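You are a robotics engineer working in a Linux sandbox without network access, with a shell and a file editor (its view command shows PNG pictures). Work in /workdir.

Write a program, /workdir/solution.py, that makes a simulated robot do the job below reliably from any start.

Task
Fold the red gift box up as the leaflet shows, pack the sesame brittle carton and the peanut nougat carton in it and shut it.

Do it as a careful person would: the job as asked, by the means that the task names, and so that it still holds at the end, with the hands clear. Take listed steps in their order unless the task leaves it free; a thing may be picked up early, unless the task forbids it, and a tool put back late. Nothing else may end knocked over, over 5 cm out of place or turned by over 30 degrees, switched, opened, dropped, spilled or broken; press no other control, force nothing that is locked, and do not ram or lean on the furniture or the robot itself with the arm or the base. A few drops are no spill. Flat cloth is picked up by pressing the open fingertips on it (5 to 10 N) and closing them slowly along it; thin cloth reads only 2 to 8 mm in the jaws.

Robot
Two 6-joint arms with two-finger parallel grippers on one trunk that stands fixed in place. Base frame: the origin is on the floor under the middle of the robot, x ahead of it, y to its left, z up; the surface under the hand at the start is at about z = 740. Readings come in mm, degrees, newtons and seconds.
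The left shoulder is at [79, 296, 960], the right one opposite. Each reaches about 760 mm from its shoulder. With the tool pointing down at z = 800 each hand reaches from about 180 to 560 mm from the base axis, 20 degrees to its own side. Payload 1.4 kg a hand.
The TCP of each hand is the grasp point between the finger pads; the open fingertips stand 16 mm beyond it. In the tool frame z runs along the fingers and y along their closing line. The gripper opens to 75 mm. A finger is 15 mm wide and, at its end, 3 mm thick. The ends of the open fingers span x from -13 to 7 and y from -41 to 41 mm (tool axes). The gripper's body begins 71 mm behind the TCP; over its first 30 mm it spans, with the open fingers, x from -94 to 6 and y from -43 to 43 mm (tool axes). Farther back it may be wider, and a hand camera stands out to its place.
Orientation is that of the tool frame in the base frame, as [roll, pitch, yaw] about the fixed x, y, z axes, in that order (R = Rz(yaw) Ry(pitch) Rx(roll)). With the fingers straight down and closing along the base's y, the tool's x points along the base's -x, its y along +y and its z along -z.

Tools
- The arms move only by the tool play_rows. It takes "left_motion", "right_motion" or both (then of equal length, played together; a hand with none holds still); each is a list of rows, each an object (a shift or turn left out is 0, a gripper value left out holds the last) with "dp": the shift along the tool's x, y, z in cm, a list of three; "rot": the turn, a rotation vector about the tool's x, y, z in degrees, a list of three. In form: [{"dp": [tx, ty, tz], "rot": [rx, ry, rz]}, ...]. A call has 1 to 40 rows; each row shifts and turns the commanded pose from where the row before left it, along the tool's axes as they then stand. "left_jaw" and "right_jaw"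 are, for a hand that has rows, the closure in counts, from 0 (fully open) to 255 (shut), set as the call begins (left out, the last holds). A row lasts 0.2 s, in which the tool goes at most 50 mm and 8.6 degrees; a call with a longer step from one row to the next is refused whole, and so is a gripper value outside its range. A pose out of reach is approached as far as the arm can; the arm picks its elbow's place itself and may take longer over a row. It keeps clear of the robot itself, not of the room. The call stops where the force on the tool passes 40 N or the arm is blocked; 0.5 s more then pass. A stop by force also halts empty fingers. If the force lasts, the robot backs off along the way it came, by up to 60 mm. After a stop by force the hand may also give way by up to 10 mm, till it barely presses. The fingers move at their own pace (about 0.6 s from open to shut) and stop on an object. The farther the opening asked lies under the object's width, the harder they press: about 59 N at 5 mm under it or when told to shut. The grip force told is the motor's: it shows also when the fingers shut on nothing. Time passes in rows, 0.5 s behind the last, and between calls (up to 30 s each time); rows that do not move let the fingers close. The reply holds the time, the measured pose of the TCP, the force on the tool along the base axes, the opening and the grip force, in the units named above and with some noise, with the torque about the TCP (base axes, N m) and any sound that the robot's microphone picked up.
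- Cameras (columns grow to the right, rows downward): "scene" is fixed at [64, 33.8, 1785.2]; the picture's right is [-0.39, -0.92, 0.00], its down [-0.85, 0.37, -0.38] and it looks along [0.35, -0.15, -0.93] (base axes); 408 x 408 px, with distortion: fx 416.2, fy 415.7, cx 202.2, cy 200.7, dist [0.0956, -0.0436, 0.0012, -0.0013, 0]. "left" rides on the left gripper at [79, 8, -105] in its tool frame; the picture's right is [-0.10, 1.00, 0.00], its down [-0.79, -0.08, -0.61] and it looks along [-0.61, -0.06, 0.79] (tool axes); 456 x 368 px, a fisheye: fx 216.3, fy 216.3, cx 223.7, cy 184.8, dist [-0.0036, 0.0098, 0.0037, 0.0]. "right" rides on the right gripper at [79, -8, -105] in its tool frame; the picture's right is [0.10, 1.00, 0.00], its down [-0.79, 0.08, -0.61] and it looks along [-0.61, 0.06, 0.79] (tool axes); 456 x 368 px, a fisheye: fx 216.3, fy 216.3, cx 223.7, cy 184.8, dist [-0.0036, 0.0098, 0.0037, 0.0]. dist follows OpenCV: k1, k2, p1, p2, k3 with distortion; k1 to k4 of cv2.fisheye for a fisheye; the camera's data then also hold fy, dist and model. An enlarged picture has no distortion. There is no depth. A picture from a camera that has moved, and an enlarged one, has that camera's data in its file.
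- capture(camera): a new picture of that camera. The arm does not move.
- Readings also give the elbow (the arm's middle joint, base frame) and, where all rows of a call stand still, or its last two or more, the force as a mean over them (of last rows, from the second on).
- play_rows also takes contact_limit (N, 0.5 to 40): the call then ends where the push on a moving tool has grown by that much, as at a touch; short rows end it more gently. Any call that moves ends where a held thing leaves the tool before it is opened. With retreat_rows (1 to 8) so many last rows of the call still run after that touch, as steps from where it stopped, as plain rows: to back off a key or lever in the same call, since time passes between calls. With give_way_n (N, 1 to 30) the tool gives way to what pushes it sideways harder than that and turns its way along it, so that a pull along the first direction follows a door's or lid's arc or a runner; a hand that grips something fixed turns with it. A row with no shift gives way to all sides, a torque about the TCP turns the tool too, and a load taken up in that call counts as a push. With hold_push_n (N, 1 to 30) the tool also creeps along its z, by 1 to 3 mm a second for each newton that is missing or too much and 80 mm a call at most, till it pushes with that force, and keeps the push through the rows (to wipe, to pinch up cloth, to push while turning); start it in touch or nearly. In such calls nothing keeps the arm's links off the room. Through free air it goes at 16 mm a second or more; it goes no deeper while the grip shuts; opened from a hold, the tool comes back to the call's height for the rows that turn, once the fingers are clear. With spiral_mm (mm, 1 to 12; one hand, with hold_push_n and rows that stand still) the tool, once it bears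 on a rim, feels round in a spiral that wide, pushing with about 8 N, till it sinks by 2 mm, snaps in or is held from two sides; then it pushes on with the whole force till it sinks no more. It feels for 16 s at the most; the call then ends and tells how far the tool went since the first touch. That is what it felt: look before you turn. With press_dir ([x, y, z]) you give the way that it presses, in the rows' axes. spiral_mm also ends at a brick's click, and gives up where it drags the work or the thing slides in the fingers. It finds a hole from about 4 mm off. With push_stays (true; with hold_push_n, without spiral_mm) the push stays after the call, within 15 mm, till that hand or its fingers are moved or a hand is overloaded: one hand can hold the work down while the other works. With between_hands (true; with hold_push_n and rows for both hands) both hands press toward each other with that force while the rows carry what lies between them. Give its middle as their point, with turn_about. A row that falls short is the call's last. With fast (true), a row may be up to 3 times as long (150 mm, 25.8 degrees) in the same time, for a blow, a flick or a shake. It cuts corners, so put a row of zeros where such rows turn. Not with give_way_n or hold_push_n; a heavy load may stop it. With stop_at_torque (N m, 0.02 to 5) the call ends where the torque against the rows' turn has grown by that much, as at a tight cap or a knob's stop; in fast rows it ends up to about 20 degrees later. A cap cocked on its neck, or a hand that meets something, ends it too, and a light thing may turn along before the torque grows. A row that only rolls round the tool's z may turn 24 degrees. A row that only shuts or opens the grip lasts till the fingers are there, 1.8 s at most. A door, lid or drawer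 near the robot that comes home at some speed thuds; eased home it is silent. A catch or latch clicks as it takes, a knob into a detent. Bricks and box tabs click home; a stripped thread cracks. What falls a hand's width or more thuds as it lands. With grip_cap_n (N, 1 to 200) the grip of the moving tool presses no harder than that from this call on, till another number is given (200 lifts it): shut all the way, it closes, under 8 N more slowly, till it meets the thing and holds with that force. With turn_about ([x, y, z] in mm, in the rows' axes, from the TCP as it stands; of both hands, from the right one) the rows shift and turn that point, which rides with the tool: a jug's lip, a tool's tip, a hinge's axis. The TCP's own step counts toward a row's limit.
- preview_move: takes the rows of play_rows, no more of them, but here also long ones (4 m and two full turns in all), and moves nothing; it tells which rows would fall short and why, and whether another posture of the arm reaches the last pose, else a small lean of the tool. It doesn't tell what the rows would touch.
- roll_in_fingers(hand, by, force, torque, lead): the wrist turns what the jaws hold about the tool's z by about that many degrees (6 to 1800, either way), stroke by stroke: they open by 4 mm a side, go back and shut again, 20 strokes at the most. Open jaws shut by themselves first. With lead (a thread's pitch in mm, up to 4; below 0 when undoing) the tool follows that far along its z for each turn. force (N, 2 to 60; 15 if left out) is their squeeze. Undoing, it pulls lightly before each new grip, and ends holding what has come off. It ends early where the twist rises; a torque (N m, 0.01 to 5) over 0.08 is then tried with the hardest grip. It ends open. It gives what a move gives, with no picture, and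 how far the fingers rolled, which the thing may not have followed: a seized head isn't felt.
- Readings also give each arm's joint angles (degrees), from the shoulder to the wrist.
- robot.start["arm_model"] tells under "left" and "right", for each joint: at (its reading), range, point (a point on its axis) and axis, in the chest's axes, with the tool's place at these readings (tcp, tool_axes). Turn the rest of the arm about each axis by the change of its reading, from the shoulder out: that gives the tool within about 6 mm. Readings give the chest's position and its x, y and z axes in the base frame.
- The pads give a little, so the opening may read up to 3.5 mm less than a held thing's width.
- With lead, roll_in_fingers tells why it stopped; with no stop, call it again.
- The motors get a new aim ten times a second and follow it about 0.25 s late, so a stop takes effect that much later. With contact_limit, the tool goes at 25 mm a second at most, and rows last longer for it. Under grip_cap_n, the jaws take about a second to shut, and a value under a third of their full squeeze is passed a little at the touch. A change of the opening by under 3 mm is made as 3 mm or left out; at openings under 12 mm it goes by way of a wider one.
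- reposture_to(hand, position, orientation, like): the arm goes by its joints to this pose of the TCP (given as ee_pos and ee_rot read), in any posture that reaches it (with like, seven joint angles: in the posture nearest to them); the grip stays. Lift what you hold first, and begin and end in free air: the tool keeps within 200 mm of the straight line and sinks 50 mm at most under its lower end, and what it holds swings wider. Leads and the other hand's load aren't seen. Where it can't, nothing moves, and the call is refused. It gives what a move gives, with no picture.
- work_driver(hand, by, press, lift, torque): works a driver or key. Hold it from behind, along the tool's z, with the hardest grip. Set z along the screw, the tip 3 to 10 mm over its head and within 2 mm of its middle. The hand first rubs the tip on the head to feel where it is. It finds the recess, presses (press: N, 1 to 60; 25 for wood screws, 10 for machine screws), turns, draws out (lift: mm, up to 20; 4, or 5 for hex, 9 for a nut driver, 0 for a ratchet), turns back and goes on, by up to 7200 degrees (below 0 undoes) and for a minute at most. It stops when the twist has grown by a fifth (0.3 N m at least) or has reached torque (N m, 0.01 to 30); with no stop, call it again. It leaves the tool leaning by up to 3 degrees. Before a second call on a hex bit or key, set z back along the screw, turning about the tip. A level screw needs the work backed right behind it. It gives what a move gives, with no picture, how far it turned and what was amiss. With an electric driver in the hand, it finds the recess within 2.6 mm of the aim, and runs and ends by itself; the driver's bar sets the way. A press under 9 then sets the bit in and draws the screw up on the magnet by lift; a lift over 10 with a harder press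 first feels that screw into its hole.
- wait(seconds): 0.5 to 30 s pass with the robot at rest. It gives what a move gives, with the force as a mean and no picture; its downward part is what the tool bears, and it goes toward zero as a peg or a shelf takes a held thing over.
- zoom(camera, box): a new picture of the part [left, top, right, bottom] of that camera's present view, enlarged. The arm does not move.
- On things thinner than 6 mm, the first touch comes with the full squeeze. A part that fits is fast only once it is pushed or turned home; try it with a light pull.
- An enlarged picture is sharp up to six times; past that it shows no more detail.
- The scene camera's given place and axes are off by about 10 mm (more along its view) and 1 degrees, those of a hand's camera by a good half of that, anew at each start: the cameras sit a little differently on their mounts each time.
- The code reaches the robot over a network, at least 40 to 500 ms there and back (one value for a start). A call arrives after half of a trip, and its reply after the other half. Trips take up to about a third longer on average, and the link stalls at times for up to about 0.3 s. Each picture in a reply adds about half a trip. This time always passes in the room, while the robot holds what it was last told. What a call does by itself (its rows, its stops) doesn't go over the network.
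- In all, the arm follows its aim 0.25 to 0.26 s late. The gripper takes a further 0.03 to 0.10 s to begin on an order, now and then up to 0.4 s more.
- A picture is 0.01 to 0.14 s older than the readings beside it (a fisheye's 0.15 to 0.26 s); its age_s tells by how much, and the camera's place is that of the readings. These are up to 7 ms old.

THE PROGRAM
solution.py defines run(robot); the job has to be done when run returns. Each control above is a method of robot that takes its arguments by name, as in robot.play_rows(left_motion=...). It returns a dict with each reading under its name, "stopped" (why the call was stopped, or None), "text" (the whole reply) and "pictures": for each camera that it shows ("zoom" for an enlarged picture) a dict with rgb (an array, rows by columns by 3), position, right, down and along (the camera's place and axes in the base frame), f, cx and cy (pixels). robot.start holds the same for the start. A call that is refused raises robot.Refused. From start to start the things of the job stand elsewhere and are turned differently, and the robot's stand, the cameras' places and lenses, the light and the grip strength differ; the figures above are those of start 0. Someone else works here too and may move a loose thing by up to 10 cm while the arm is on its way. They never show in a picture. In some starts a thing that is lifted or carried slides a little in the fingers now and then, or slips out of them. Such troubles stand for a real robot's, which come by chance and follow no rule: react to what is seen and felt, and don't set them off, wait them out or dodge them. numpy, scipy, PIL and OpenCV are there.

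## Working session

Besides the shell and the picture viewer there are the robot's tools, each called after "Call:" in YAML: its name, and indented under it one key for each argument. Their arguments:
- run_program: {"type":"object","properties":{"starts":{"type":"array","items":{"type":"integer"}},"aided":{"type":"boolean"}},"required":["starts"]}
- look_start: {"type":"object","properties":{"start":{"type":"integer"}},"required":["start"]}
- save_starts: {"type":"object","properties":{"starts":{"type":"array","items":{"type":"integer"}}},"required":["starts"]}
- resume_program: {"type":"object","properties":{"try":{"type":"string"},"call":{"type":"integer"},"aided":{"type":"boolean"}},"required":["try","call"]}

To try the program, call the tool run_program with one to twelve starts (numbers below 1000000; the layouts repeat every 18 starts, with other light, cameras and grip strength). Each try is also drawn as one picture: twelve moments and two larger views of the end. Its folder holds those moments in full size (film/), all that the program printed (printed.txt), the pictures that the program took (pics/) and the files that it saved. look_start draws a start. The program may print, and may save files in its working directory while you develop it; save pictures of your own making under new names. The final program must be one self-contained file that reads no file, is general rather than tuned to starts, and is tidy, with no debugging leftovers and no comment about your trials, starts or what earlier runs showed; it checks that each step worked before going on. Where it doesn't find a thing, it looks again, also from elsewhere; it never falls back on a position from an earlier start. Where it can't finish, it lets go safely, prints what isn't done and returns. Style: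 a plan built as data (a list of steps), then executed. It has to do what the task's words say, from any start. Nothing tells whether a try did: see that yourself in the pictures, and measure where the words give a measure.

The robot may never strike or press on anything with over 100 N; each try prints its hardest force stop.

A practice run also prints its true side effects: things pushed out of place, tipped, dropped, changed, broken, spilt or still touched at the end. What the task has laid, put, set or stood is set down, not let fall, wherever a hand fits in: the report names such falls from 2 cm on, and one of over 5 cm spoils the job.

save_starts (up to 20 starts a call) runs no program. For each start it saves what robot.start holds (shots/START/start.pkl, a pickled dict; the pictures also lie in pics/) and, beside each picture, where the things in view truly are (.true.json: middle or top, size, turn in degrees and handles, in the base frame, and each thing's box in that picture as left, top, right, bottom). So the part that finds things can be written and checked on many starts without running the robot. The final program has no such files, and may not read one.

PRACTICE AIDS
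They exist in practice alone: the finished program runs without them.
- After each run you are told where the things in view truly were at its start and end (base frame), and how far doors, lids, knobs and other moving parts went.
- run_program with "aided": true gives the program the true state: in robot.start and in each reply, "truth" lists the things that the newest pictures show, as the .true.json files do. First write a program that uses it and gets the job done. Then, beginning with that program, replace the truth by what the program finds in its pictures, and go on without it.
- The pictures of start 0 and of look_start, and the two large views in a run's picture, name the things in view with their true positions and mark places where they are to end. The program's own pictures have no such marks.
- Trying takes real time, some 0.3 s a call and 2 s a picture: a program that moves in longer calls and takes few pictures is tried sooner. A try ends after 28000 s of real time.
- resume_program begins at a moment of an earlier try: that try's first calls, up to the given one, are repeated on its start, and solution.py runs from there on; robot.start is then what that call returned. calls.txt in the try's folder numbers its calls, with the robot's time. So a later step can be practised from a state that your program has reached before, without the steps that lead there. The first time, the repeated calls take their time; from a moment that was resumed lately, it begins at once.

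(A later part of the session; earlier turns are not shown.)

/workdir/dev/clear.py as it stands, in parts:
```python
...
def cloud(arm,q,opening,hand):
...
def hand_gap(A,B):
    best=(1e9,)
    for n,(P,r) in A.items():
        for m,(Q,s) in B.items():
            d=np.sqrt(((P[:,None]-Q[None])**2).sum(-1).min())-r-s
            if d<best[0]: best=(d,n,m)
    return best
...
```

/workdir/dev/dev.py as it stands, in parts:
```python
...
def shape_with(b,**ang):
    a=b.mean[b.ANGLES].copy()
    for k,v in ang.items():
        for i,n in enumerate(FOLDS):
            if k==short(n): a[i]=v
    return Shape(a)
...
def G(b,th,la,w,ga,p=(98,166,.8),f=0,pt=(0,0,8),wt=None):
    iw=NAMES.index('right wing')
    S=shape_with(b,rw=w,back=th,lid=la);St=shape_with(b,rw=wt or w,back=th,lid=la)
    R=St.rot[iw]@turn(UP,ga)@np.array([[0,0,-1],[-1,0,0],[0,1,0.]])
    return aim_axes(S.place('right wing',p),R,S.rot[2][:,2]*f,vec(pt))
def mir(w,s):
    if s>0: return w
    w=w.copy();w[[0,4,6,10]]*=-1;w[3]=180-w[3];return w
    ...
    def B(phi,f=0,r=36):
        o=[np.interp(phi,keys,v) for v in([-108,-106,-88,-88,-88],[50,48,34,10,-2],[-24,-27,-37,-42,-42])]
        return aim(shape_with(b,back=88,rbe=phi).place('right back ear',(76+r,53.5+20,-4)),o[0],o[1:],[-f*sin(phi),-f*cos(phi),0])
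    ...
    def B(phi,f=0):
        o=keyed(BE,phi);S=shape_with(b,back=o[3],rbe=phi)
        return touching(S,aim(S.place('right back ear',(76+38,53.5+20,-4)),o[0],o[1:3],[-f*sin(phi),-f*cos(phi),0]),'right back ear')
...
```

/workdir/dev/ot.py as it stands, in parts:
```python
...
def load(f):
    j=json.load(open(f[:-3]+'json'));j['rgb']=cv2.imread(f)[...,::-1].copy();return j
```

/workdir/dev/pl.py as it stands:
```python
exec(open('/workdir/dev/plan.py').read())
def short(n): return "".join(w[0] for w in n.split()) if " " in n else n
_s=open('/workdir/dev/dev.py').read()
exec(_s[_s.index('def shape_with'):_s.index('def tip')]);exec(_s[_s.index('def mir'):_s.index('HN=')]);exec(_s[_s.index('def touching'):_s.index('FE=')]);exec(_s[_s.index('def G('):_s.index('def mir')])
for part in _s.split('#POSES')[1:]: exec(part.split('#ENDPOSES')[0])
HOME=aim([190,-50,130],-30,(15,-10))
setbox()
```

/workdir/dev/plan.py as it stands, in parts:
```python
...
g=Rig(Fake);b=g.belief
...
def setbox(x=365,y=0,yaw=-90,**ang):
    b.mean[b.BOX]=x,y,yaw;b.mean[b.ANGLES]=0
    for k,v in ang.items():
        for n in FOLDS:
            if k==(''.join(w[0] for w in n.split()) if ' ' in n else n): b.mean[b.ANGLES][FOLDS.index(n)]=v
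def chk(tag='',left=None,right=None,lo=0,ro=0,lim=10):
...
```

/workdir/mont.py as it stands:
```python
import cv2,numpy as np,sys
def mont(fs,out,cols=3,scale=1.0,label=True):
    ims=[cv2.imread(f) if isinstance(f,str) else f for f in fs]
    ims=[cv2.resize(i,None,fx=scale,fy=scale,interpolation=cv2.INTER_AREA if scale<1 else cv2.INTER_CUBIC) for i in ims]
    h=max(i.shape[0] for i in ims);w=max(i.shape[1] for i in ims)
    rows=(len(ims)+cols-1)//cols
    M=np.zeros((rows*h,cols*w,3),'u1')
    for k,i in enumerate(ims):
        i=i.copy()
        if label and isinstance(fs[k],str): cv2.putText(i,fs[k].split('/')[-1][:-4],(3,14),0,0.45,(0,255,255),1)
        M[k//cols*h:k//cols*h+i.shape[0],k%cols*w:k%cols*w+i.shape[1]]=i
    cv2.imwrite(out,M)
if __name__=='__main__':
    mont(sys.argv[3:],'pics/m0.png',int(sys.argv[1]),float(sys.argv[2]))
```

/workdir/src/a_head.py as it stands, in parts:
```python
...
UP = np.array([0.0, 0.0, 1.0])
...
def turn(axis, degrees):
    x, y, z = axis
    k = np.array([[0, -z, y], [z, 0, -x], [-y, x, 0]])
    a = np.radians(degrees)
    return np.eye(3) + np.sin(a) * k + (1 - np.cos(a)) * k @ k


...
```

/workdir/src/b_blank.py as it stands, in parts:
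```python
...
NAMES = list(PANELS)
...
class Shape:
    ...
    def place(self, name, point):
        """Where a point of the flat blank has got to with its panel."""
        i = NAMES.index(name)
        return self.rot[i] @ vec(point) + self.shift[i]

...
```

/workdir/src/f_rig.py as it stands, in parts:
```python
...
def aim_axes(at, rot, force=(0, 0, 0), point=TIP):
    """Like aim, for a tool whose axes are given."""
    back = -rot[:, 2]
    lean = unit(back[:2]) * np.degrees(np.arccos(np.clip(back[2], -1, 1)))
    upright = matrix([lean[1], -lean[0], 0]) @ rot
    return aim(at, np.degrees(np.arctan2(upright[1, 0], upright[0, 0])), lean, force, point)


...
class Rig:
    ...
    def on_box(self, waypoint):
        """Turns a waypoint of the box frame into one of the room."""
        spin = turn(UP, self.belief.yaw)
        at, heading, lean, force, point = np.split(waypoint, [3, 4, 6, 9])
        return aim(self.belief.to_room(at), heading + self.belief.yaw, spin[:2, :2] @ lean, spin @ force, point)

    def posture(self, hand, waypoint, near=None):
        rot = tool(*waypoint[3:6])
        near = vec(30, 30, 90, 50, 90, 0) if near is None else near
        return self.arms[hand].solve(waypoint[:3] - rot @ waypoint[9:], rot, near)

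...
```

```bash
cd /workdir; python3 mont.py 3 1 $(ls runs/049*/pics/*.png | tail -3) $(ls runs/049*/film/*.png | tail -3); cat runs/049*/printed.txt | tail -30; ls runs/049*/film; cat dev/clear.py; cat dev/ot.py
```

```text
squeeze 5.6 53.9
press 4 [ 71.  -16.2  19.3] 6.1 9.1
press 13 [ 71.5 -17.4  17.7] 6.3 9.3
   >> 327 None ['heard: click, click']
press 16 [ 72.  -18.1  16.4] 6.3 9.8
open t=489  front=90.2 back=89.0 lid=-28.1 lo=89.6 lt=87.9 li=92.1 ro=89.6 rt=89.2 ri=91.2 rfe=89.5 rbe=89.5 rw=23.3 ([384.0, -1.0, 741.0], -86.0, 0)
rest t=493  front=90.2 lid=-28.1 lo=89.6 lt=87.9 li=92.1 ro=89.6 rt=89.2 ri=91.2 rfe=89.5 rbe=89.5 rw=23.3 ([384.0, -1.0, 741.0], -86.0, 0)
 look  right 0.98/194 [383.6  -1.  -86.4] ([384.0, -1.0, 741.0], -86.0, 0) | front=90.0(1.0) back=89.5(0.8) lid=-27.6(1.1) lo=89.5(1.4) lt=87.9(1.5) li=92.1(1.5) lfe=89.5(1.6) lbe=89.5(1.5) ro=89.7(1.5) rt=89.2(1.5) ri=91.2(1.5) rfe=89.5(1.5) rbe=89.5(1.5) rw=23.3(1.5) | front=90.2 lid=-28.1 lo=89.6 lt=87.9 li=92.1 ro=89.6 rt=89.2 ri=91.2 rfe=89.5 rbe=89.5 rw=23.3
CHECKPOINT inner2 call 335 t=493
grip 37.3 16.0
 look  left 0.82/163 [384.9  -0.4 -86.5] ([384.0, -1.0, 741.0], -86.0, 0) | front=89.5(0.5) back=89.0(0.6) lid=-27.6(0.9) lo=90.2(0.4) lt=87.9(1.6) li=92.1(1.6) lfe=87.8(0.7) lbe=89.5(1.6) ro=89.7(1.5) rt=89.2(1.6) ri=91.2(1.6) rfe=89.5(1.6) rbe=89.5(1.6) rw=23.4(1.5) | front=90.2 back=89.0 lid=-28.1 lo=89.6 lt=87.9 li=92.1 ro=89.6 rt=89.2 ri=91.2 rbe=89.5 rw=23.3
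[-3.5 24.6 11.1] 17.05417689812205
packed t=521  front=90.2 back=88.9 lid=-28.1 lo=89.6 lt=87.9 li=92.1 ro=89.6 rt=89.2 ri=91.2 rbe=89.5 rw=23.2 ([386.0, -1.0, 741.0], -86.0, 0)
sesame brittle carton [-1.2 25.1 10. ] 179.0 0
grip 37.3 16.8
 look  left 0.84/157 [386.5  -0.7 -86.5] ([386.0, -1.0, 741.0], -86.0, 0) | front=89.3(0.5) back=88.7(0.6) lid=-27.4(0.9) lo=90.3(0.4) lt=87.9(1.5) li=92.1(1.5) lfe=87.5(0.5) lbe=89.5(1.6) ro=89.6(1.5) rt=89.2(1.5) ri=91.2(1.5) rfe=89.5(1.6) rbe=89.5(1.5) rw=23.3(1.5) | front=90.2 back=88.9 lid=-28.1 lo=89.6 lt=87.9 li=92.1 ro=89.6 rt=89.2 ri=91.2 rbe=89.5 rw=23.2
[ -3.2 -24.1   7.8] 14.295874637875443
packed t=545  front=88.9 back=89.3 lid=-28.4 lo=89.6 lt=87.8 li=92.0 ro=89.6 rt=89.2 ri=91.2 rbe=89.5 rw=23.2 ([382.0, -1.0, 741.0], -85.0, 0)
peanut nougat carton [  1.  -23.2  10. ] 0.0 0
 look  left 0.93/141 [381.7  -0.2 -86. ] ([382.0, -1.0, 741.0], -85.0, 0) | front=89.2(1.5) back=89.1(0.9) lid=-28.2(1.4) lo=90.2(1.4) lt=87.8(1.5) li=92.0(1.5) lfe=87.4(0.6) lbe=89.5(1.6) ro=89.4(1.3) rt=89.2(1.5) ri=91.2(1.5) rfe=89.5(1.6) rbe=89.5(1.5) rw=23.3(1.5) | front=88.9 back=89.3 lid=-28.4 lo=89.6 lt=87.8 li=92.0 ro=89.6 rt=89.2 ri=91.2 rw=23.2
CHECKPOINT packed call 363 t=548
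00_450s.png
01_475s.png
02_475s.png
03_475s.png
04_489s.png
05_494s.png
06_494s.png
07_521s.png
08_521s.png
09_546s.png
10_546s.png
11_549s.png
from scipy.spatial import cKDTree
def _seg(a,b,gap=7):
    a,b=vec(a),vec(b);return np.linspace(a,b,max(2,int(np.linalg.norm(b-a)/gap)+1))
_PROF=[(6.5,-62),(6.5,16),(-4,16),(-14,2),(-30,-18),(-48,-34),(-65,-43),(-90,-50),(-94,-62)]
_FP=np.vstack([_seg(a,b,5) for a,b in zip(_PROF[:-1],_PROF[1:])]+[_seg((-20,-10),(-20,-60)),_seg((-50,-40),(-50,-60))])
_FT=np.interp(-_FP[:,1],[-16,0,15,35,55,70],[3,5.5,8,15,23,24])
_PLATE=np.vstack([_seg((x,-43,z),(x,43,z),10) for x in(-94,-60,-25,7) for z in(-62,-95)]+[_seg((-94,y,z),(7,y,z),10) for y in(-43,43) for z in(-62,-95)])
def cloud(arm,q,opening,hand):
    p,R,P,Z=arm.true_chain(q);parts={}
    f=np.vstack([np.c_[_FP[:,0],s*(opening/2+t),_FP[:,1]] for s in(-1,1) for t in(0*_FT,_FT)])
    parts['tip']=(f[f[:,2]>-10]@R.T+p,0);parts['finger']=(f[f[:,2]<=-10]@R.T+p,0);parts['plate']=(_PLATE@R.T+p,0)
    parts['body']=(_seg((-44,0,-110),(-44,0,-190),12)@R.T+p,29);parts['stalk']=(_seg((-10,0,-123),(70,0,-121),8)@R.T+p,5)
    parts['cam']=(vec(85,8 if hand=='left' else -8,-121)[None]@R.T+p,20)
    c=p+R@vec(-44,0,-166);d=unit(P[4]-c);up=unit(P[3]-c+d*25)
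    parts['j5']=(np.array([c+d*50+up*5,c+d*64+up*5]),38);parts['j4']=(P[3][None],42);parts['fore']=(_seg(P[3]+unit(P[2]-P[3])*40,P[2],20),42)
    return parts
def hand_gap(A,B):
    best=(1e9,)
    for n,(P,r) in A.items():
        for m,(Q,s) in B.items():
            d=np.sqrt(((P[:,None]-Q[None])**2).sum(-1).min())-r-s
            if d<best[0]: best=(d,n,m)
    return best
def box_gaps(parts,b,shape=None,lim=12):
    shape=shape or b.shape;out={}
    for n,(P,r) in parts.items():
        X=b.to_box(P)
        if n!='tip' and X[:,2].min()-r<lim: out[n,'table']=X[:,2].min()-r
        for name,O,R,t in zip(NAMES,OUTLINES,shape.rot,shape.shift):
            if abs(R[2,2]-1)<1e-3 and abs(t[2])<1: continue
            x=(X-t)@R;E=np.roll(O,-1,0)-O;N=unit(np.c_[E[:,1],-E[:,0]])
            side=np.maximum(0,(x[:,:2]@N.T-(O*N).sum(1)).max(1));d=np.hypot(side,x[:,2]-.8).min()-r-.8
            if d<lim: out[n,name]=d
    return out
import glob,json,pickle,sys,time
sys.path.insert(0,'/workdir')
from mont import mont
exec(''.join(open(f).read() for f in sorted(glob.glob('/workdir/src/[a-y]_*.py'))))
np.set_printoptions(precision=2,suppress=True,linewidth=200)
def load(f):
    j=json.load(open(f[:-3]+'json'));j['rgb']=cv2.imread(f)[...,::-1].copy();return j
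```

View /workdir/pics/m0.png

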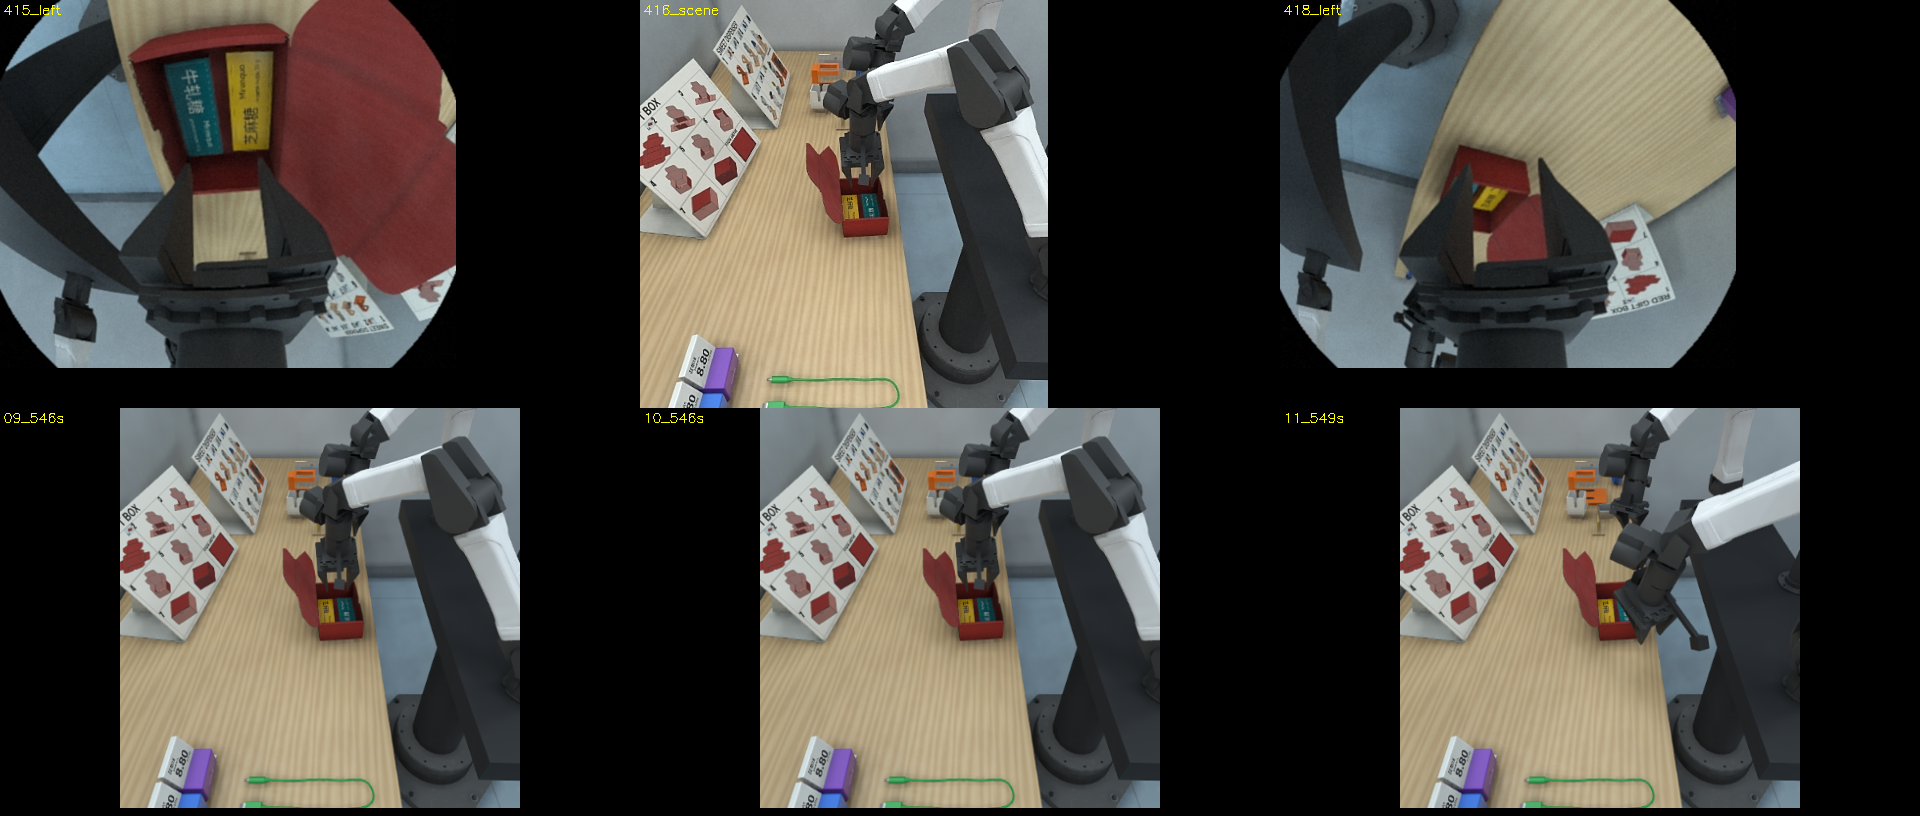

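```bash
cd /workdir; ls pics | head -50; ls runs/002*/pics | head -30; python3 -c "
import json
t=json.load(open('shots/14/pics/000_scene.true.json'))
for x in (t if isinstance(t,list) else t.get('things',t)): print(x)
" | cut -c1-330 | head -50
```

```text
m0.png
m1.png
rect0.png
000_left.json
000_left.png
000_right.json
000_right.png
000_scene.json
000_scene.png
001_zoom.json
001_zoom.png
002_zoom.json
002_zoom.png
003_zoom.json
003_zoom.png
004_zoom.json
004_zoom.png
005_zoom.json
005_zoom.png
006_zoom.json
006_zoom.png
007_zoom.json
007_zoom.png
008_zoom.json
008_zoom.png
009_zoom.json
009_zoom.png
010_zoom.json
010_zoom.png
011_zoom.json
011_zoom.png
{'name': 'red gift box', 'centre': [423.0, 9.0, 741.0], 'size': [156.0, 107.0, 2.0], 'yaw': -83.0, 'tilt': 0, 'foot_top_z': [740.0, 742.0], 'box': [183, 194, 230, 241]}
{'name': 'sesame brittle carton', 'centre': [407.0, 272.0, 749.0], 'size': [112.0, 40.0, 18.0], 'yaw': 161.0, 'tilt': 0, 'foot_top_z': [740.0, 758.0], 'box': [185, 287, 243, 323]}
{'name': 'red gift box inside', 'top': [427.0, 9.0, 742.0], 'size': [117.0, 81.0], 'yaw': -83.0}
{'name': 'peanut nougat carton', 'centre': [515.0, 231.0, 749.0], 'size': [112.0, 40.0, 18.0], 'yaw': -90.0, 'tilt': 0, 'foot_top_z': [740.0, 758.0], 'box': [151, 264, 175, 314]}
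{'name': 'price ticket', 'centre': [436.0, -440.0, 768.0], 'size': [48.0, 2.0, 40.0], 'yaw': -90.0, 'tilt': 3, 'foot_top_z': [748.0, 788.0]}
{'name': 'ticket rest', 'centre': [435.0, -440.0, 749.0], 'size': [72.0, 44.0, 18.0], 'yaw': -90.0, 'tilt': 0, 'foot_top_z': [740.0, 758.0], 'box': [196, 116, 209, 130]}
{'name': 'catch cup', 'centre': [385.0, -549.0, 757.0], 'size': [54.0, 105.0, 34.0], 'yaw': -82.0, 'tilt': 0, 'foot_top_z': [740.0, 774.0], 'box': [201, 97, 231, 113]}
{'name': 'wheel housing', 'centre': [515.0, -540.0, 783.0], 'size': [56.0, 74.0, 87.0], 'yaw': -96.0, 'tilt': 0, 'foot_top_z': [740.0, 827.0], 'box': [169, 84, 192, 113]}
{'name': 'red gift box left inner wall', 'centre': [403.0, 177.0, 741.0], 'handles': [[400.0, 198.0, 741.0]], 'moves': 'turns', 'axis': [0.99, 0.12, 0.0], 'pivot': [406.0, 149.0, 741.0], 'now': 0.0, 'shut_open': [90.0, 0.0], 'box': [192, 257, 238, 282]}
{'name': 'red gift box left wall top', 'centre': [406.0, 147.0, 741.0], 'moves': 'turns', 'axis': [0.99, 0.12, 0.0], 'pivot': [407.0, 144.0, 741.0], 'now': 0.0, 'shut_open': [90.0, 0.0], 'box': [192, 255, 235, 261]}
{'name': 'red gift box left front ear', 'centre': [331.0, 98.0, 741.0], 'handles': [[333.0, 116.0, 741.0]], 'moves': 'turns', 'axis': [0.99, 0.12, 0.0], 'pivot': [332.0, 74.0, 741.0], 'now': -0.0, 'shut_open': [90.0, 0.0], 'box': [233, 241, 254, 252]}
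{'name': 'red gift box left outer wall', 'centre': [410.0, 116.0, 741.0], 'moves': 'turns', 'axis': [0.99, 0.12, 0.0], 'pivot': [414.0, 87.0, 741.0], 'now': -0.0, 'shut_open': [90.0, 0.0], 'box': [188, 237, 237, 260]}
{'name': 'green lead', 'centre': [422.0, 440.0, 742.0], 'corners': [[339.0, 454.0, 742.0], [340.0, 422.0, 742.0], [521.0, 418.0, 746.0], [521.0, 462.0, 745.0]], 'top_z': 746.0, 'box': [149, 378, 259, 411]}
{'name': 'dispenser stand', 'centre': [483.0, -680.0, 790.0], 'size': [120.0, 155.0, 100.0], 'yaw': -90.0, 'tilt': 0, 'foot_top_z': [740.0, 840.0], 'box': [171, 63, 211, 99]}
{'name': 'red gift box left back ear', 'centre': [491.0, 117.0, 741.0], 'handles': [[485.0, 135.0, 741.0]], 'moves': 'turns', 'axis': [0.99, 0.12, 0.0], 'pivot': [496.0, 94.0, 741.0], 'now': 0.0, 'shut_open': [90.0, 0.0], 'box': [165, 240, 189, 258]}
{'name': 'red gift box front wall', 'centre': [342.0, -1.0, 741.0], 'moves': 'turns', 'axis': [-0.12, 0.99, 0.0], 'pivot': [370.0, 2.0, 741.0], 'now': 0.0, 'shut_open': [90.0, 0.0], 'box': [222, 195, 253, 227]}
```

```bash
cd /workdir; python3 mont.py 4 1 runs/002*/pics/00[1-8]_zoom.png
```

```text
(no output)
```

View /workdir/pics/m0.png

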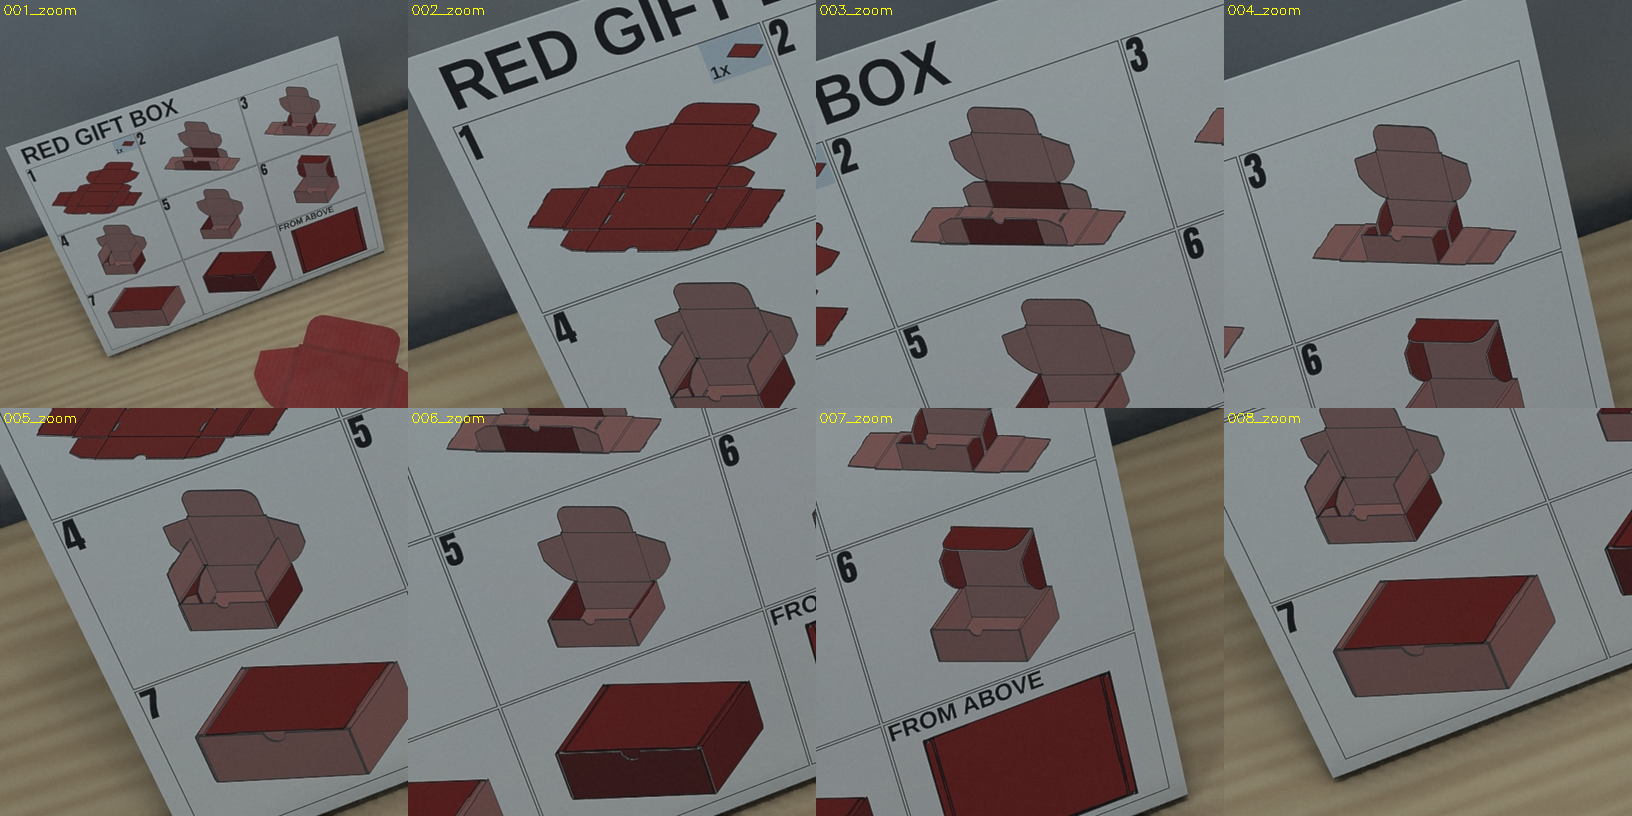

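```bash
cd /workdir; cat > /tmp/t1.py <<'E'
exec(open('/workdir/dev/pl.py').read())
BOX=dict(front=90,back=90,lo=90,lt=90,li=90,ro=90,rt=90,ri=90,lfe=90,lbe=90,rfe=90,rbe=90)
def room(h,w):
    q=g.posture(h,g.on_box(w));return -9 if q is None else g.arms[h].room(q)
for la in(-28,-15,0):
  for w in(0,23,60,100):
    s='la %d w %d '%(la,w)
    for ga in(10,20,30,40,50,60):
        r=[]
        for cx in(290,390):
            setbox(cx,lid=la,rw=w,**BOX);r.append(room('right',G(b,90,la,w,ga,(103,180,.8))))
        s+=' | ga%d %3.0f %3.0f'%(ga,*r)
    print(s)
for la,w,ga in((-28,0,25),(-28,0,35),(-15,60,35),(-15,100,35),(-15,110,35),(0,100,45),(0,110,45),(-28,110,30),(-28,120,30)):
  for cx in(290,390):
    setbox(cx,lid=la,rw=w,lw=w,**BOX);W=G(b,90,la,w,ga,(103,180,.8));chk('%s %d'%((la,w,ga),cx),mir(W,-1),W)
E
python3 /tmp/t1.py
```

```text
la -28 w 0  | ga10   7   6 | ga20  15  16 | ga30  24   9 | ga40  26  -9 | ga50  19  -9 | ga60  13  -9
la -28 w 23  | ga10  30  28 | ga20  33  32 | ga30  39  37 | ga40  45  39 | ga50  40  22 | ga60  28   5
la -28 w 60  | ga10  23  43 | ga20  33  54 | ga30  44  66 | ga40  55  56 | ga50  50  39 | ga60  36  20
la -28 w 100  | ga10  40  47 | ga20  50  54 | ga30  50  49 | ga40  41  36 | ga50  32  22 | ga60  23   6
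la -15 w 0  | ga10   8   8 | ga20  17  17 | ga30  27  27 | ga40  36  27 | ga50  38  20 | ga60  32  13
la -15 w 23  | ga10  20  29 | ga20  29  34 | ga30  38  40 | ga40  48  47 | ga50  56  45 | ga60  45  32
la -15 w 60  | ga10  10  29 | ga20  19  38 | ga30  29  48 | ga40  40  60 | ga50  51  60 | ga60  52  43
la -15 w 100  | ga10  27  36 | ga20  37  44 | ga30  47  52 | ga40  54  56 | ga50  46  43 | ga60  38  31
la 0 w 0  | ga10  10   9 | ga20  20  19 | ga30  30  29 | ga40  41  40 | ga50  52  47 | ga60  52  41
la 0 w 23  | ga10   9  26 | ga20  14  37 | ga30  22  44 | ga40  31  52 | ga50  40  60 | ga60  49  57
la 0 w 60  | ga10  -9   5 | ga20   5  22 | ga30  14  31 | ga40  24  41 | ga50  34  52 | ga60  45  65
la 0 w 100  | ga10  11  25 | ga20  21  32 | ga30  31  40 | ga40  42  49 | ga50  51  57 | ga60  53  54
(-28, 0, 25) 290 | l room 20(J5) tip/left_wing=-1 finger/left_wing=2 | r room 20(J5) tip/right_wing=-1 finger/right_wing=2 | gap 188 tip-tip cmd 188 tip-tip
(-28, 0, 25) 390 | l room 14(J4) tip/left_wing=-1 finger/left_wing=2 | r room 14(J4) tip/right_wing=-1 finger/right_wing=2 | gap 188 tip-tip cmd 188 tip-tip
(-28, 0, 35) 290 | l room 29(J5) tip/left_wing=-1 finger/left_wing=1 | r room 29(J5) tip/right_wing=-1 finger/right_wing=1 | gap 188 tip-tip cmd 188 tip-tip
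(-28, 0, 35) 390 | l room 4(J4) tip/left_wing=-1 finger/left_wing=1 | r room 4(J4) tip/right_wing=-1 finger/right_wing=1 | gap 188 tip-tip cmd 188 tip-tip
(-15, 60, 35) 290 | l room 35(J3) tip/left_wing=-1 finger/left_wing=1 | r room 35(J3) tip/right_wing=-1 finger/right_wing=1 | gap 102 plate-plate cmd 102 plate-plate
(-15, 60, 35) 390 | l room 54(J3) tip/left_wing=-1 finger/left_wing=1 | r room 54(J3) tip/right_wing=-1 finger/right_wing=1 | gap 102 plate-plate cmd 102 plate-plate
(-15, 100, 35) 290 | l room 52(J5) tip/left_wing=-1 finger/left_wing=1 | r room 52(J5) tip/right_wing=-1 finger/right_wing=1 | gap -67 j5-j5 cmd -67 j5-j5
(-15, 100, 35) 390 | l room 56(J5) tip/left_wing=-1 finger/left_wing=1 | r room 56(J5) tip/right_wing=-1 finger/right_wing=1 | gap -63 j5-j5 cmd -63 j5-j5
(-15, 110, 35) 290 | l room 45(J4) tip/left_wing=-1 finger/left_wing=1 | r room 45(J4) tip/right_wing=-1 finger/right_wing=1 | gap -36 body-j5 cmd -36 body-j5
(-15, 110, 35) 390 | l room 50(J4) tip/left_wing=-1 finger/left_wing=1 | r room 50(J4) tip/right_wing=-1 finger/right_wing=1 | gap -48 j5-j5 cmd -48 j5-j5
(0, 100, 45) 290 | l room 47(J5) tip/left_wing=-1 finger/left_wing=-0 | r room 47(J5) tip/right_wing=-1 finger/right_wing=-0 | gap -72 j5-j5 cmd -72 j5-j5
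(0, 100, 45) 390 | l room 53(J5) tip/left_wing=-1 finger/left_wing=-0 | r room 53(J5) tip/right_wing=-1 finger/right_wing=-0 | gap -55 j5-j5 cmd -55 j5-j5
(0, 110, 45) 290 | l room 44(J6) tip/left_wing=-1 finger/tuck=9 finger/left_wing=-0 | r room 44(J6) tip/right_wing=-1 finger/tuck=9 finger/right_wing=-0 | gap -45 j5-j5 cmd -45 j5-j5
(0, 110, 45) 390 | l room 48(J5) tip/left_wing=-1 finger/tuck=9 finger/left_wing=-0 | r room 48(J5) tip/right_wing=-1 finger/tuck=9 finger/right_wing=-0 | gap -65 j5-j5 cmd -65 j5-j5
(-28, 110, 30) 290 | l room 38(J4) tip/left_wing=-1 finger/left_wing=1 | r room 38(J4) tip/right_wing=-1 finger/right_wing=1 | gap -43 j4-j4 cmd -43 j4-j4
(-28, 110, 30) 390 | l room 37(J4) tip/left_wing=-1 finger/left_wing=1 | r room 37(J4) tip/right_wing=-1 finger/right_wing=1 | gap -43 body-body cmd -43 body-body
(-28, 120, 30) 290 | l room 23(J4) tip/left_wing=-1 finger/left_wing=1 | r room 23(J4) tip/right_wing=-1 finger/right_wing=1 | gap -57 fore-j4 cmd -57 fore-j4
(-28, 120, 30) 390 | l room 21(J4) tip/left_wing=-1 finger/left_wing=1 | r room 21(J4) tip/right_wing=-1 finger/right_wing=1 | gap -66 j4-j4 cmd -66 j4-j4
```

```bash
cd /workdir; cat > /tmp/t1.py <<'E'
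exec(open('/workdir/dev/pl.py').read())
BOX=dict(front=90,back=90,lo=90,lt=90,li=90,ro=90,rt=90,ri=90,lfe=90,lbe=90,rfe=90,rbe=90)
def C(h,w,op=0):
    q=g.posture(h,g.on_box(w));return None if q is None else (cloud(g.arms[h],q,op,h),g.arms[h].room(q))
for la in(-15,0):
 for wr in(0,45,60):
  for gr,gl in((40,40),(25,55),(60,20),(70,25),(25,70)):
    s='la %d wr %d gr %d gl %d'%(la,wr,gr,gl)
    for wl in(60,80,100,120,135):
        r=[];m=[]
        for cx in(290,390):
            setbox(cx,lid=la,rw=wr,lw=wl,**BOX);A=C('right',G(b,90,la,wr,gr,(103,180,.8)));B=C('left',mir(G(b,90,la,wl,gl,(103,180,.8)),-1))
            r.append(-99 if A is None or B is None else hand_gap(A[0],B[0])[0]);m.append(-9 if A is None or B is None else min(A[1],B[1]))
        s+=' | %d: %3.0f (%2.0f)'%(wl,min(r),min(m))
    print(s)
E
python3 /tmp/t1.py
```

```text
la -15 wr 0 gr 40 gl 40 | 60: 138 (27) | 80: 123 (27) | 100:  91 (27) | 120:  35 (27) | 135:  -4 ( 5)
la -15 wr 0 gr 25 gl 55 | 60: 149 (22) | 80: 145 (22) | 100: 120 (22) | 120:  83 (20) | 135:  59 ( 2)
la -15 wr 0 gr 60 gl 20 | 60: 128 (13) | 80: 101 (13) | 100:  74 (13) | 120:  41 (13) | 135: -99 (-9)
la -15 wr 0 gr 70 gl 25 | 60: 105 ( 5) | 80:  81 ( 5) | 100:  57 ( 5) | 120:  31 ( 5) | 135:  -3 ( 3)
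la -15 wr 0 gr 25 gl 70 | 60: 135 (22) | 80: 140 (22) | 100: 128 (18) | 120: 109 ( 8) | 135: -99 (-9)
la -15 wr 45 gr 40 gl 40 | 60: 104 (40) | 80:  92 (40) | 100:  55 (40) | 120:  -2 (30) | 135: -32 ( 5)
la -15 wr 45 gr 25 gl 55 | 60: 122 (24) | 80: 117 (24) | 100:  83 (24) | 120:  53 (20) | 135:  43 ( 2)
la -15 wr 45 gr 60 gl 20 | 60: 113 (19) | 80:  87 (28) | 100:  60 (37) | 120:   6 (27) | 135: -99 (-9)
la -15 wr 45 gr 70 gl 25 | 60: 102 (24) | 80:  80 (25) | 100:  56 (25) | 120:   9 (25) | 135: -27 ( 3)
la -15 wr 45 gr 25 gl 70 | 60: 119 (24) | 80: 117 (24) | 100:  97 (18) | 120:  82 ( 8) | 135: -99 (-9)
la -15 wr 60 gr 40 gl 40 | 60:  92 (40) | 80:  79 (40) | 100:  35 (40) | 120: -11 (30) | 135: -33 ( 5)
la -15 wr 60 gr 25 gl 55 | 60: 106 (24) | 80:  98 (24) | 100:  70 (24) | 120:  44 (20) | 135:  23 ( 2)
la -15 wr 60 gr 60 gl 20 | 60: 115 (19) | 80:  90 (28) | 100:  62 (37) | 120:  -6 (27) | 135: -99 (-9)
la -15 wr 60 gr 70 gl 25 | 60: 106 (24) | 80:  82 (26) | 100:  58 (26) | 120:   2 (26) | 135: -29 ( 3)
la -15 wr 60 gr 25 gl 70 | 60: 106 (24) | 80:  99 (24) | 100:  79 (18) | 120:  66 ( 8) | 135: -99 (-9)
la 0 wr 0 gr 40 gl 40 | 60: 138 (24) | 80: 123 (31) | 100:  88 (40) | 120:  30 (26) | 135:  -8 ( 5)
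la 0 wr 0 gr 25 gl 55 | 60: 149 (24) | 80: 145 (24) | 100: 116 (24) | 120:  76 (24) | 135:  51 (17)
la 0 wr 0 gr 60 gl 20 | 60: 128 ( 5) | 80: 101 (15) | 100:  74 (21) | 120:  42 ( 4) | 135: -99 (-9)
la 0 wr 0 gr 70 gl 25 | 60: 105 ( 9) | 80:  81 (19) | 100:  57 (26) | 120:  31 (12) | 135: -99 (-9)
la 0 wr 0 gr 25 gl 70 | 60: 135 (24) | 80: 140 (24) | 100: 123 (24) | 120: 103 (24) | 135:  91 (24)
la 0 wr 45 gr 40 gl 40 | 60: 104 (23) | 80:  92 (23) | 100:  52 (23) | 120:  -7 (23) | 135: -32 ( 5)
la 0 wr 45 gr 25 gl 55 | 60: 122 ( 9) | 80: 116 ( 9) | 100:  78 ( 9) | 120:  45 ( 9) | 135:  32 ( 9)
la 0 wr 45 gr 60 gl 20 | 60: 113 ( 5) | 80:  87 (15) | 100:  60 (21) | 120:   9 ( 4) | 135: -99 (-9)
la 0 wr 45 gr 70 gl 25 | 60: 102 ( 9) | 80:  80 (19) | 100:  56 (26) | 120:   7 (12) | 135: -99 (-9)
la 0 wr 45 gr 25 gl 70 | 60: 119 ( 9) | 80: 117 ( 9) | 100:  97 ( 9) | 120:  82 ( 9) | 135:  45 ( 9)
la 0 wr 60 gr 40 gl 40 | 60:  92 (24) | 80:  79 (24) | 100:  34 (24) | 120: -13 (24) | 135: -31 ( 5)
la 0 wr 60 gr 25 gl 55 | 60: 106 ( 9) | 80:  98 ( 9) | 100:  65 ( 9) | 120:  36 ( 9) | 135:  23 ( 9)
la 0 wr 60 gr 60 gl 20 | 60: 115 ( 5) | 80:  90 (15) | 100:  62 (21) | 120:  -3 ( 4) | 135: -99 (-9)
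la 0 wr 60 gr 70 gl 25 | 60: 106 ( 9) | 80:  82 (19) | 100:  58 (26) | 120:   1 (12) | 135: -99 (-9)
la 0 wr 60 gr 25 gl 70 | 60: 106 ( 9) | 80:  99 ( 9) | 100:  79 ( 9) | 120:  66 ( 9) | 135:  28 ( 9)
```

```bash
cd /workdir; python3 - <<'E'
s=open('dev/dev.py').read()
s+='''
#POSES
def P_wing(b,la,w,ga=35,F=(0,0,0)):
    S=shape_with(b,back=89.5,lid=la,rw=w);R=S.rot[NAMES.index('right wing')]@turn(UP,ga)@np.array([[0,0,-1],[-1,0,0],[0,1,0.]])
    return aim_axes(S.place('right wing',(101,178,.8)),R,F)
def P_tuck(b,la,t,ga=50,flip=1,F=(0,0,0),p=(42,244)):
    S=shape_with(b,back=89.5,lid=la,tuck=t);R=S.rot[NAMES.index('tuck')]@turn(UP,ga)@np.array([[0,0,-1],[-flip,0,0],[0,flip,0.]])
    return aim_axes(S.place('tuck',(*p,.8)),R,F)
#ENDPOSES
'''
open('dev/dev.py','w').write(s)
s=open('dev/pl.py').read()
s+='''
BOX=dict(front=90,back=90,lo=90,lt=90,li=90,ro=90,rt=90,ri=90,lfe=90,lbe=90,rfe=90,rbe=90)
def room(h,w):
    q=g.posture(h,g.on_box(w));return -9 if q is None else g.arms[h].room(q)
'''
open('dev/pl.py','w').write(s)
E
cat > /tmp/t1.py <<'E'
exec(open('/workdir/dev/pl.py').read())
for flip in(1,-1):
 for la,t in((-15,0),(0,0),(10,0),(-10,50),(-25,80),(-35,100),(-45,115),(-45,130),(-35,130)):
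    s='flip %d la %d t %d '%(flip,la,t)
    for ga in(0,10,20,30,40,50,60,75):
        r=[]
        for cx in(290,390):
            setbox(cx,lid=la,**BOX);r.append(room('right',P_tuck(b,la,t,ga,flip)))
        s+=' | ga%d %3.0f %3.0f'%(ga,*r)
    print(s)
E
python3 /tmp/t1.py
```

```text
flip 1 la -15 t 0  | ga0  11   8 | ga10  13  11 | ga20  20  18 | ga30  28  27 | ga40  37  14 | ga50  26  -9 | ga60  16  -9 | ga75   0  -9
flip 1 la 0 t 0  | ga0   9   9 | ga10  17  14 | ga20  25  22 | ga30  35  32 | ga40  45  42 | ga50  47  35 | ga60  38  26 | ga75  24  10
flip 1 la 10 t 0  | ga0   4  10 | ga10  21  16 | ga20  30  26 | ga30  40  36 | ga40  47  47 | ga50  55  52 | ga60  51  44 | ga75  37  30
flip 1 la -10 t 50  | ga0  -9  10 | ga10  20  20 | ga20  21  32 | ga30  23  44 | ga40  27  46 | ga50  32  50 | ga60  39  55 | ga75  51  61
flip 1 la -25 t 80  | ga0  -9  10 | ga10  15  21 | ga20  17  34 | ga30  17  38 | ga40  18  38 | ga50  22  40 | ga60  28  44 | ga75  39  53
flip 1 la -35 t 100  | ga0  -9   8 | ga10   3  21 | ga20   9  25 | ga30  14  28 | ga40  14  31 | ga50  17  35 | ga60  22  38 | ga75  32  47
flip 1 la -45 t 115  | ga0  -9   8 | ga10  -9  16 | ga20  -9  18 | ga30   2  19 | ga40   7  21 | ga50  13  24 | ga60  21  29 | ga75  31  39
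flip 1 la -45 t 130  | ga0  -9   4 | ga10  -9   2 | ga20  -9  -9 | ga30  -9  -9 | ga40  -9  -9 | ga50  -9  -9 | ga60  -9  -9 | ga75  -9   6
flip 1 la -35 t 130  | ga0  -9   1 | ga10  -9  -9 | ga20  -9  -9 | ga30  -9  -9 | ga40  -9  -9 | ga50  -9  -9 | ga60  -9  -9 | ga75  -9  -9
flip -1 la -15 t 0  | ga0  -9  -9 | ga10  -9  -9 | ga20  -9  -9 | ga30   1   7 | ga40   5  10 | ga50   6  11 | ga60   5   4 | ga75   3  -9
flip -1 la 0 t 0  | ga0  -9  -9 | ga10  -9  -9 | ga20  -9  -9 | ga30  -9   6 | ga40   2   8 | ga50   2   8 | ga60   1   7 | ga75  -9   4
flip -1 la 10 t 0  | ga0  -9  -9 | ga10  -9  -9 | ga20  -9   0 | ga30  -9   6 | ga40   1   7 | ga50   0   7 | ga60  -9   6 | ga75  -9   1
flip -1 la -10 t 50  | ga0  -9  -9 | ga10  -9   2 | ga20   6  10 | ga30   8  13 | ga40   8  13 | ga50   6  12 | ga60   3  10 | ga75  -9   5
flip -1 la -25 t 80  | ga0  -9  -9 | ga10   8  10 | ga20  13  16 | ga30  14  17 | ga40  14  17 | ga50  12  16 | ga60  10  14 | ga75   2  10
flip -1 la -35 t 100  | ga0  -9   3 | ga10  10  16 | ga20  14  19 | ga30  15  20 | ga40  17  20 | ga50  17  20 | ga60  14  18 | ga75   9  15
flip -1 la -45 t 115  | ga0   0   7 | ga10   8  17 | ga20   8  21 | ga30   8  22 | ga40   7  22 | ga50   8  21 | ga60  11  20 | ga75  13  17
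flip -1 la -45 t 130  | ga0   1   7 | ga10  -9  17 | ga20  -9  13 | ga30  -9   8 | ga40  -9   4 | ga50  -9  -9 | ga60  -9  -9 | ga75  -9  -9
flip -1 la -35 t 130  | ga0   1   7 | ga10  -9  10 | ga20  -9   3 | ga30  -9  -9 | ga40  -9  -9 | ga50  -9  -9 | ga60  -9  -9 | ga75  -9  -9
```

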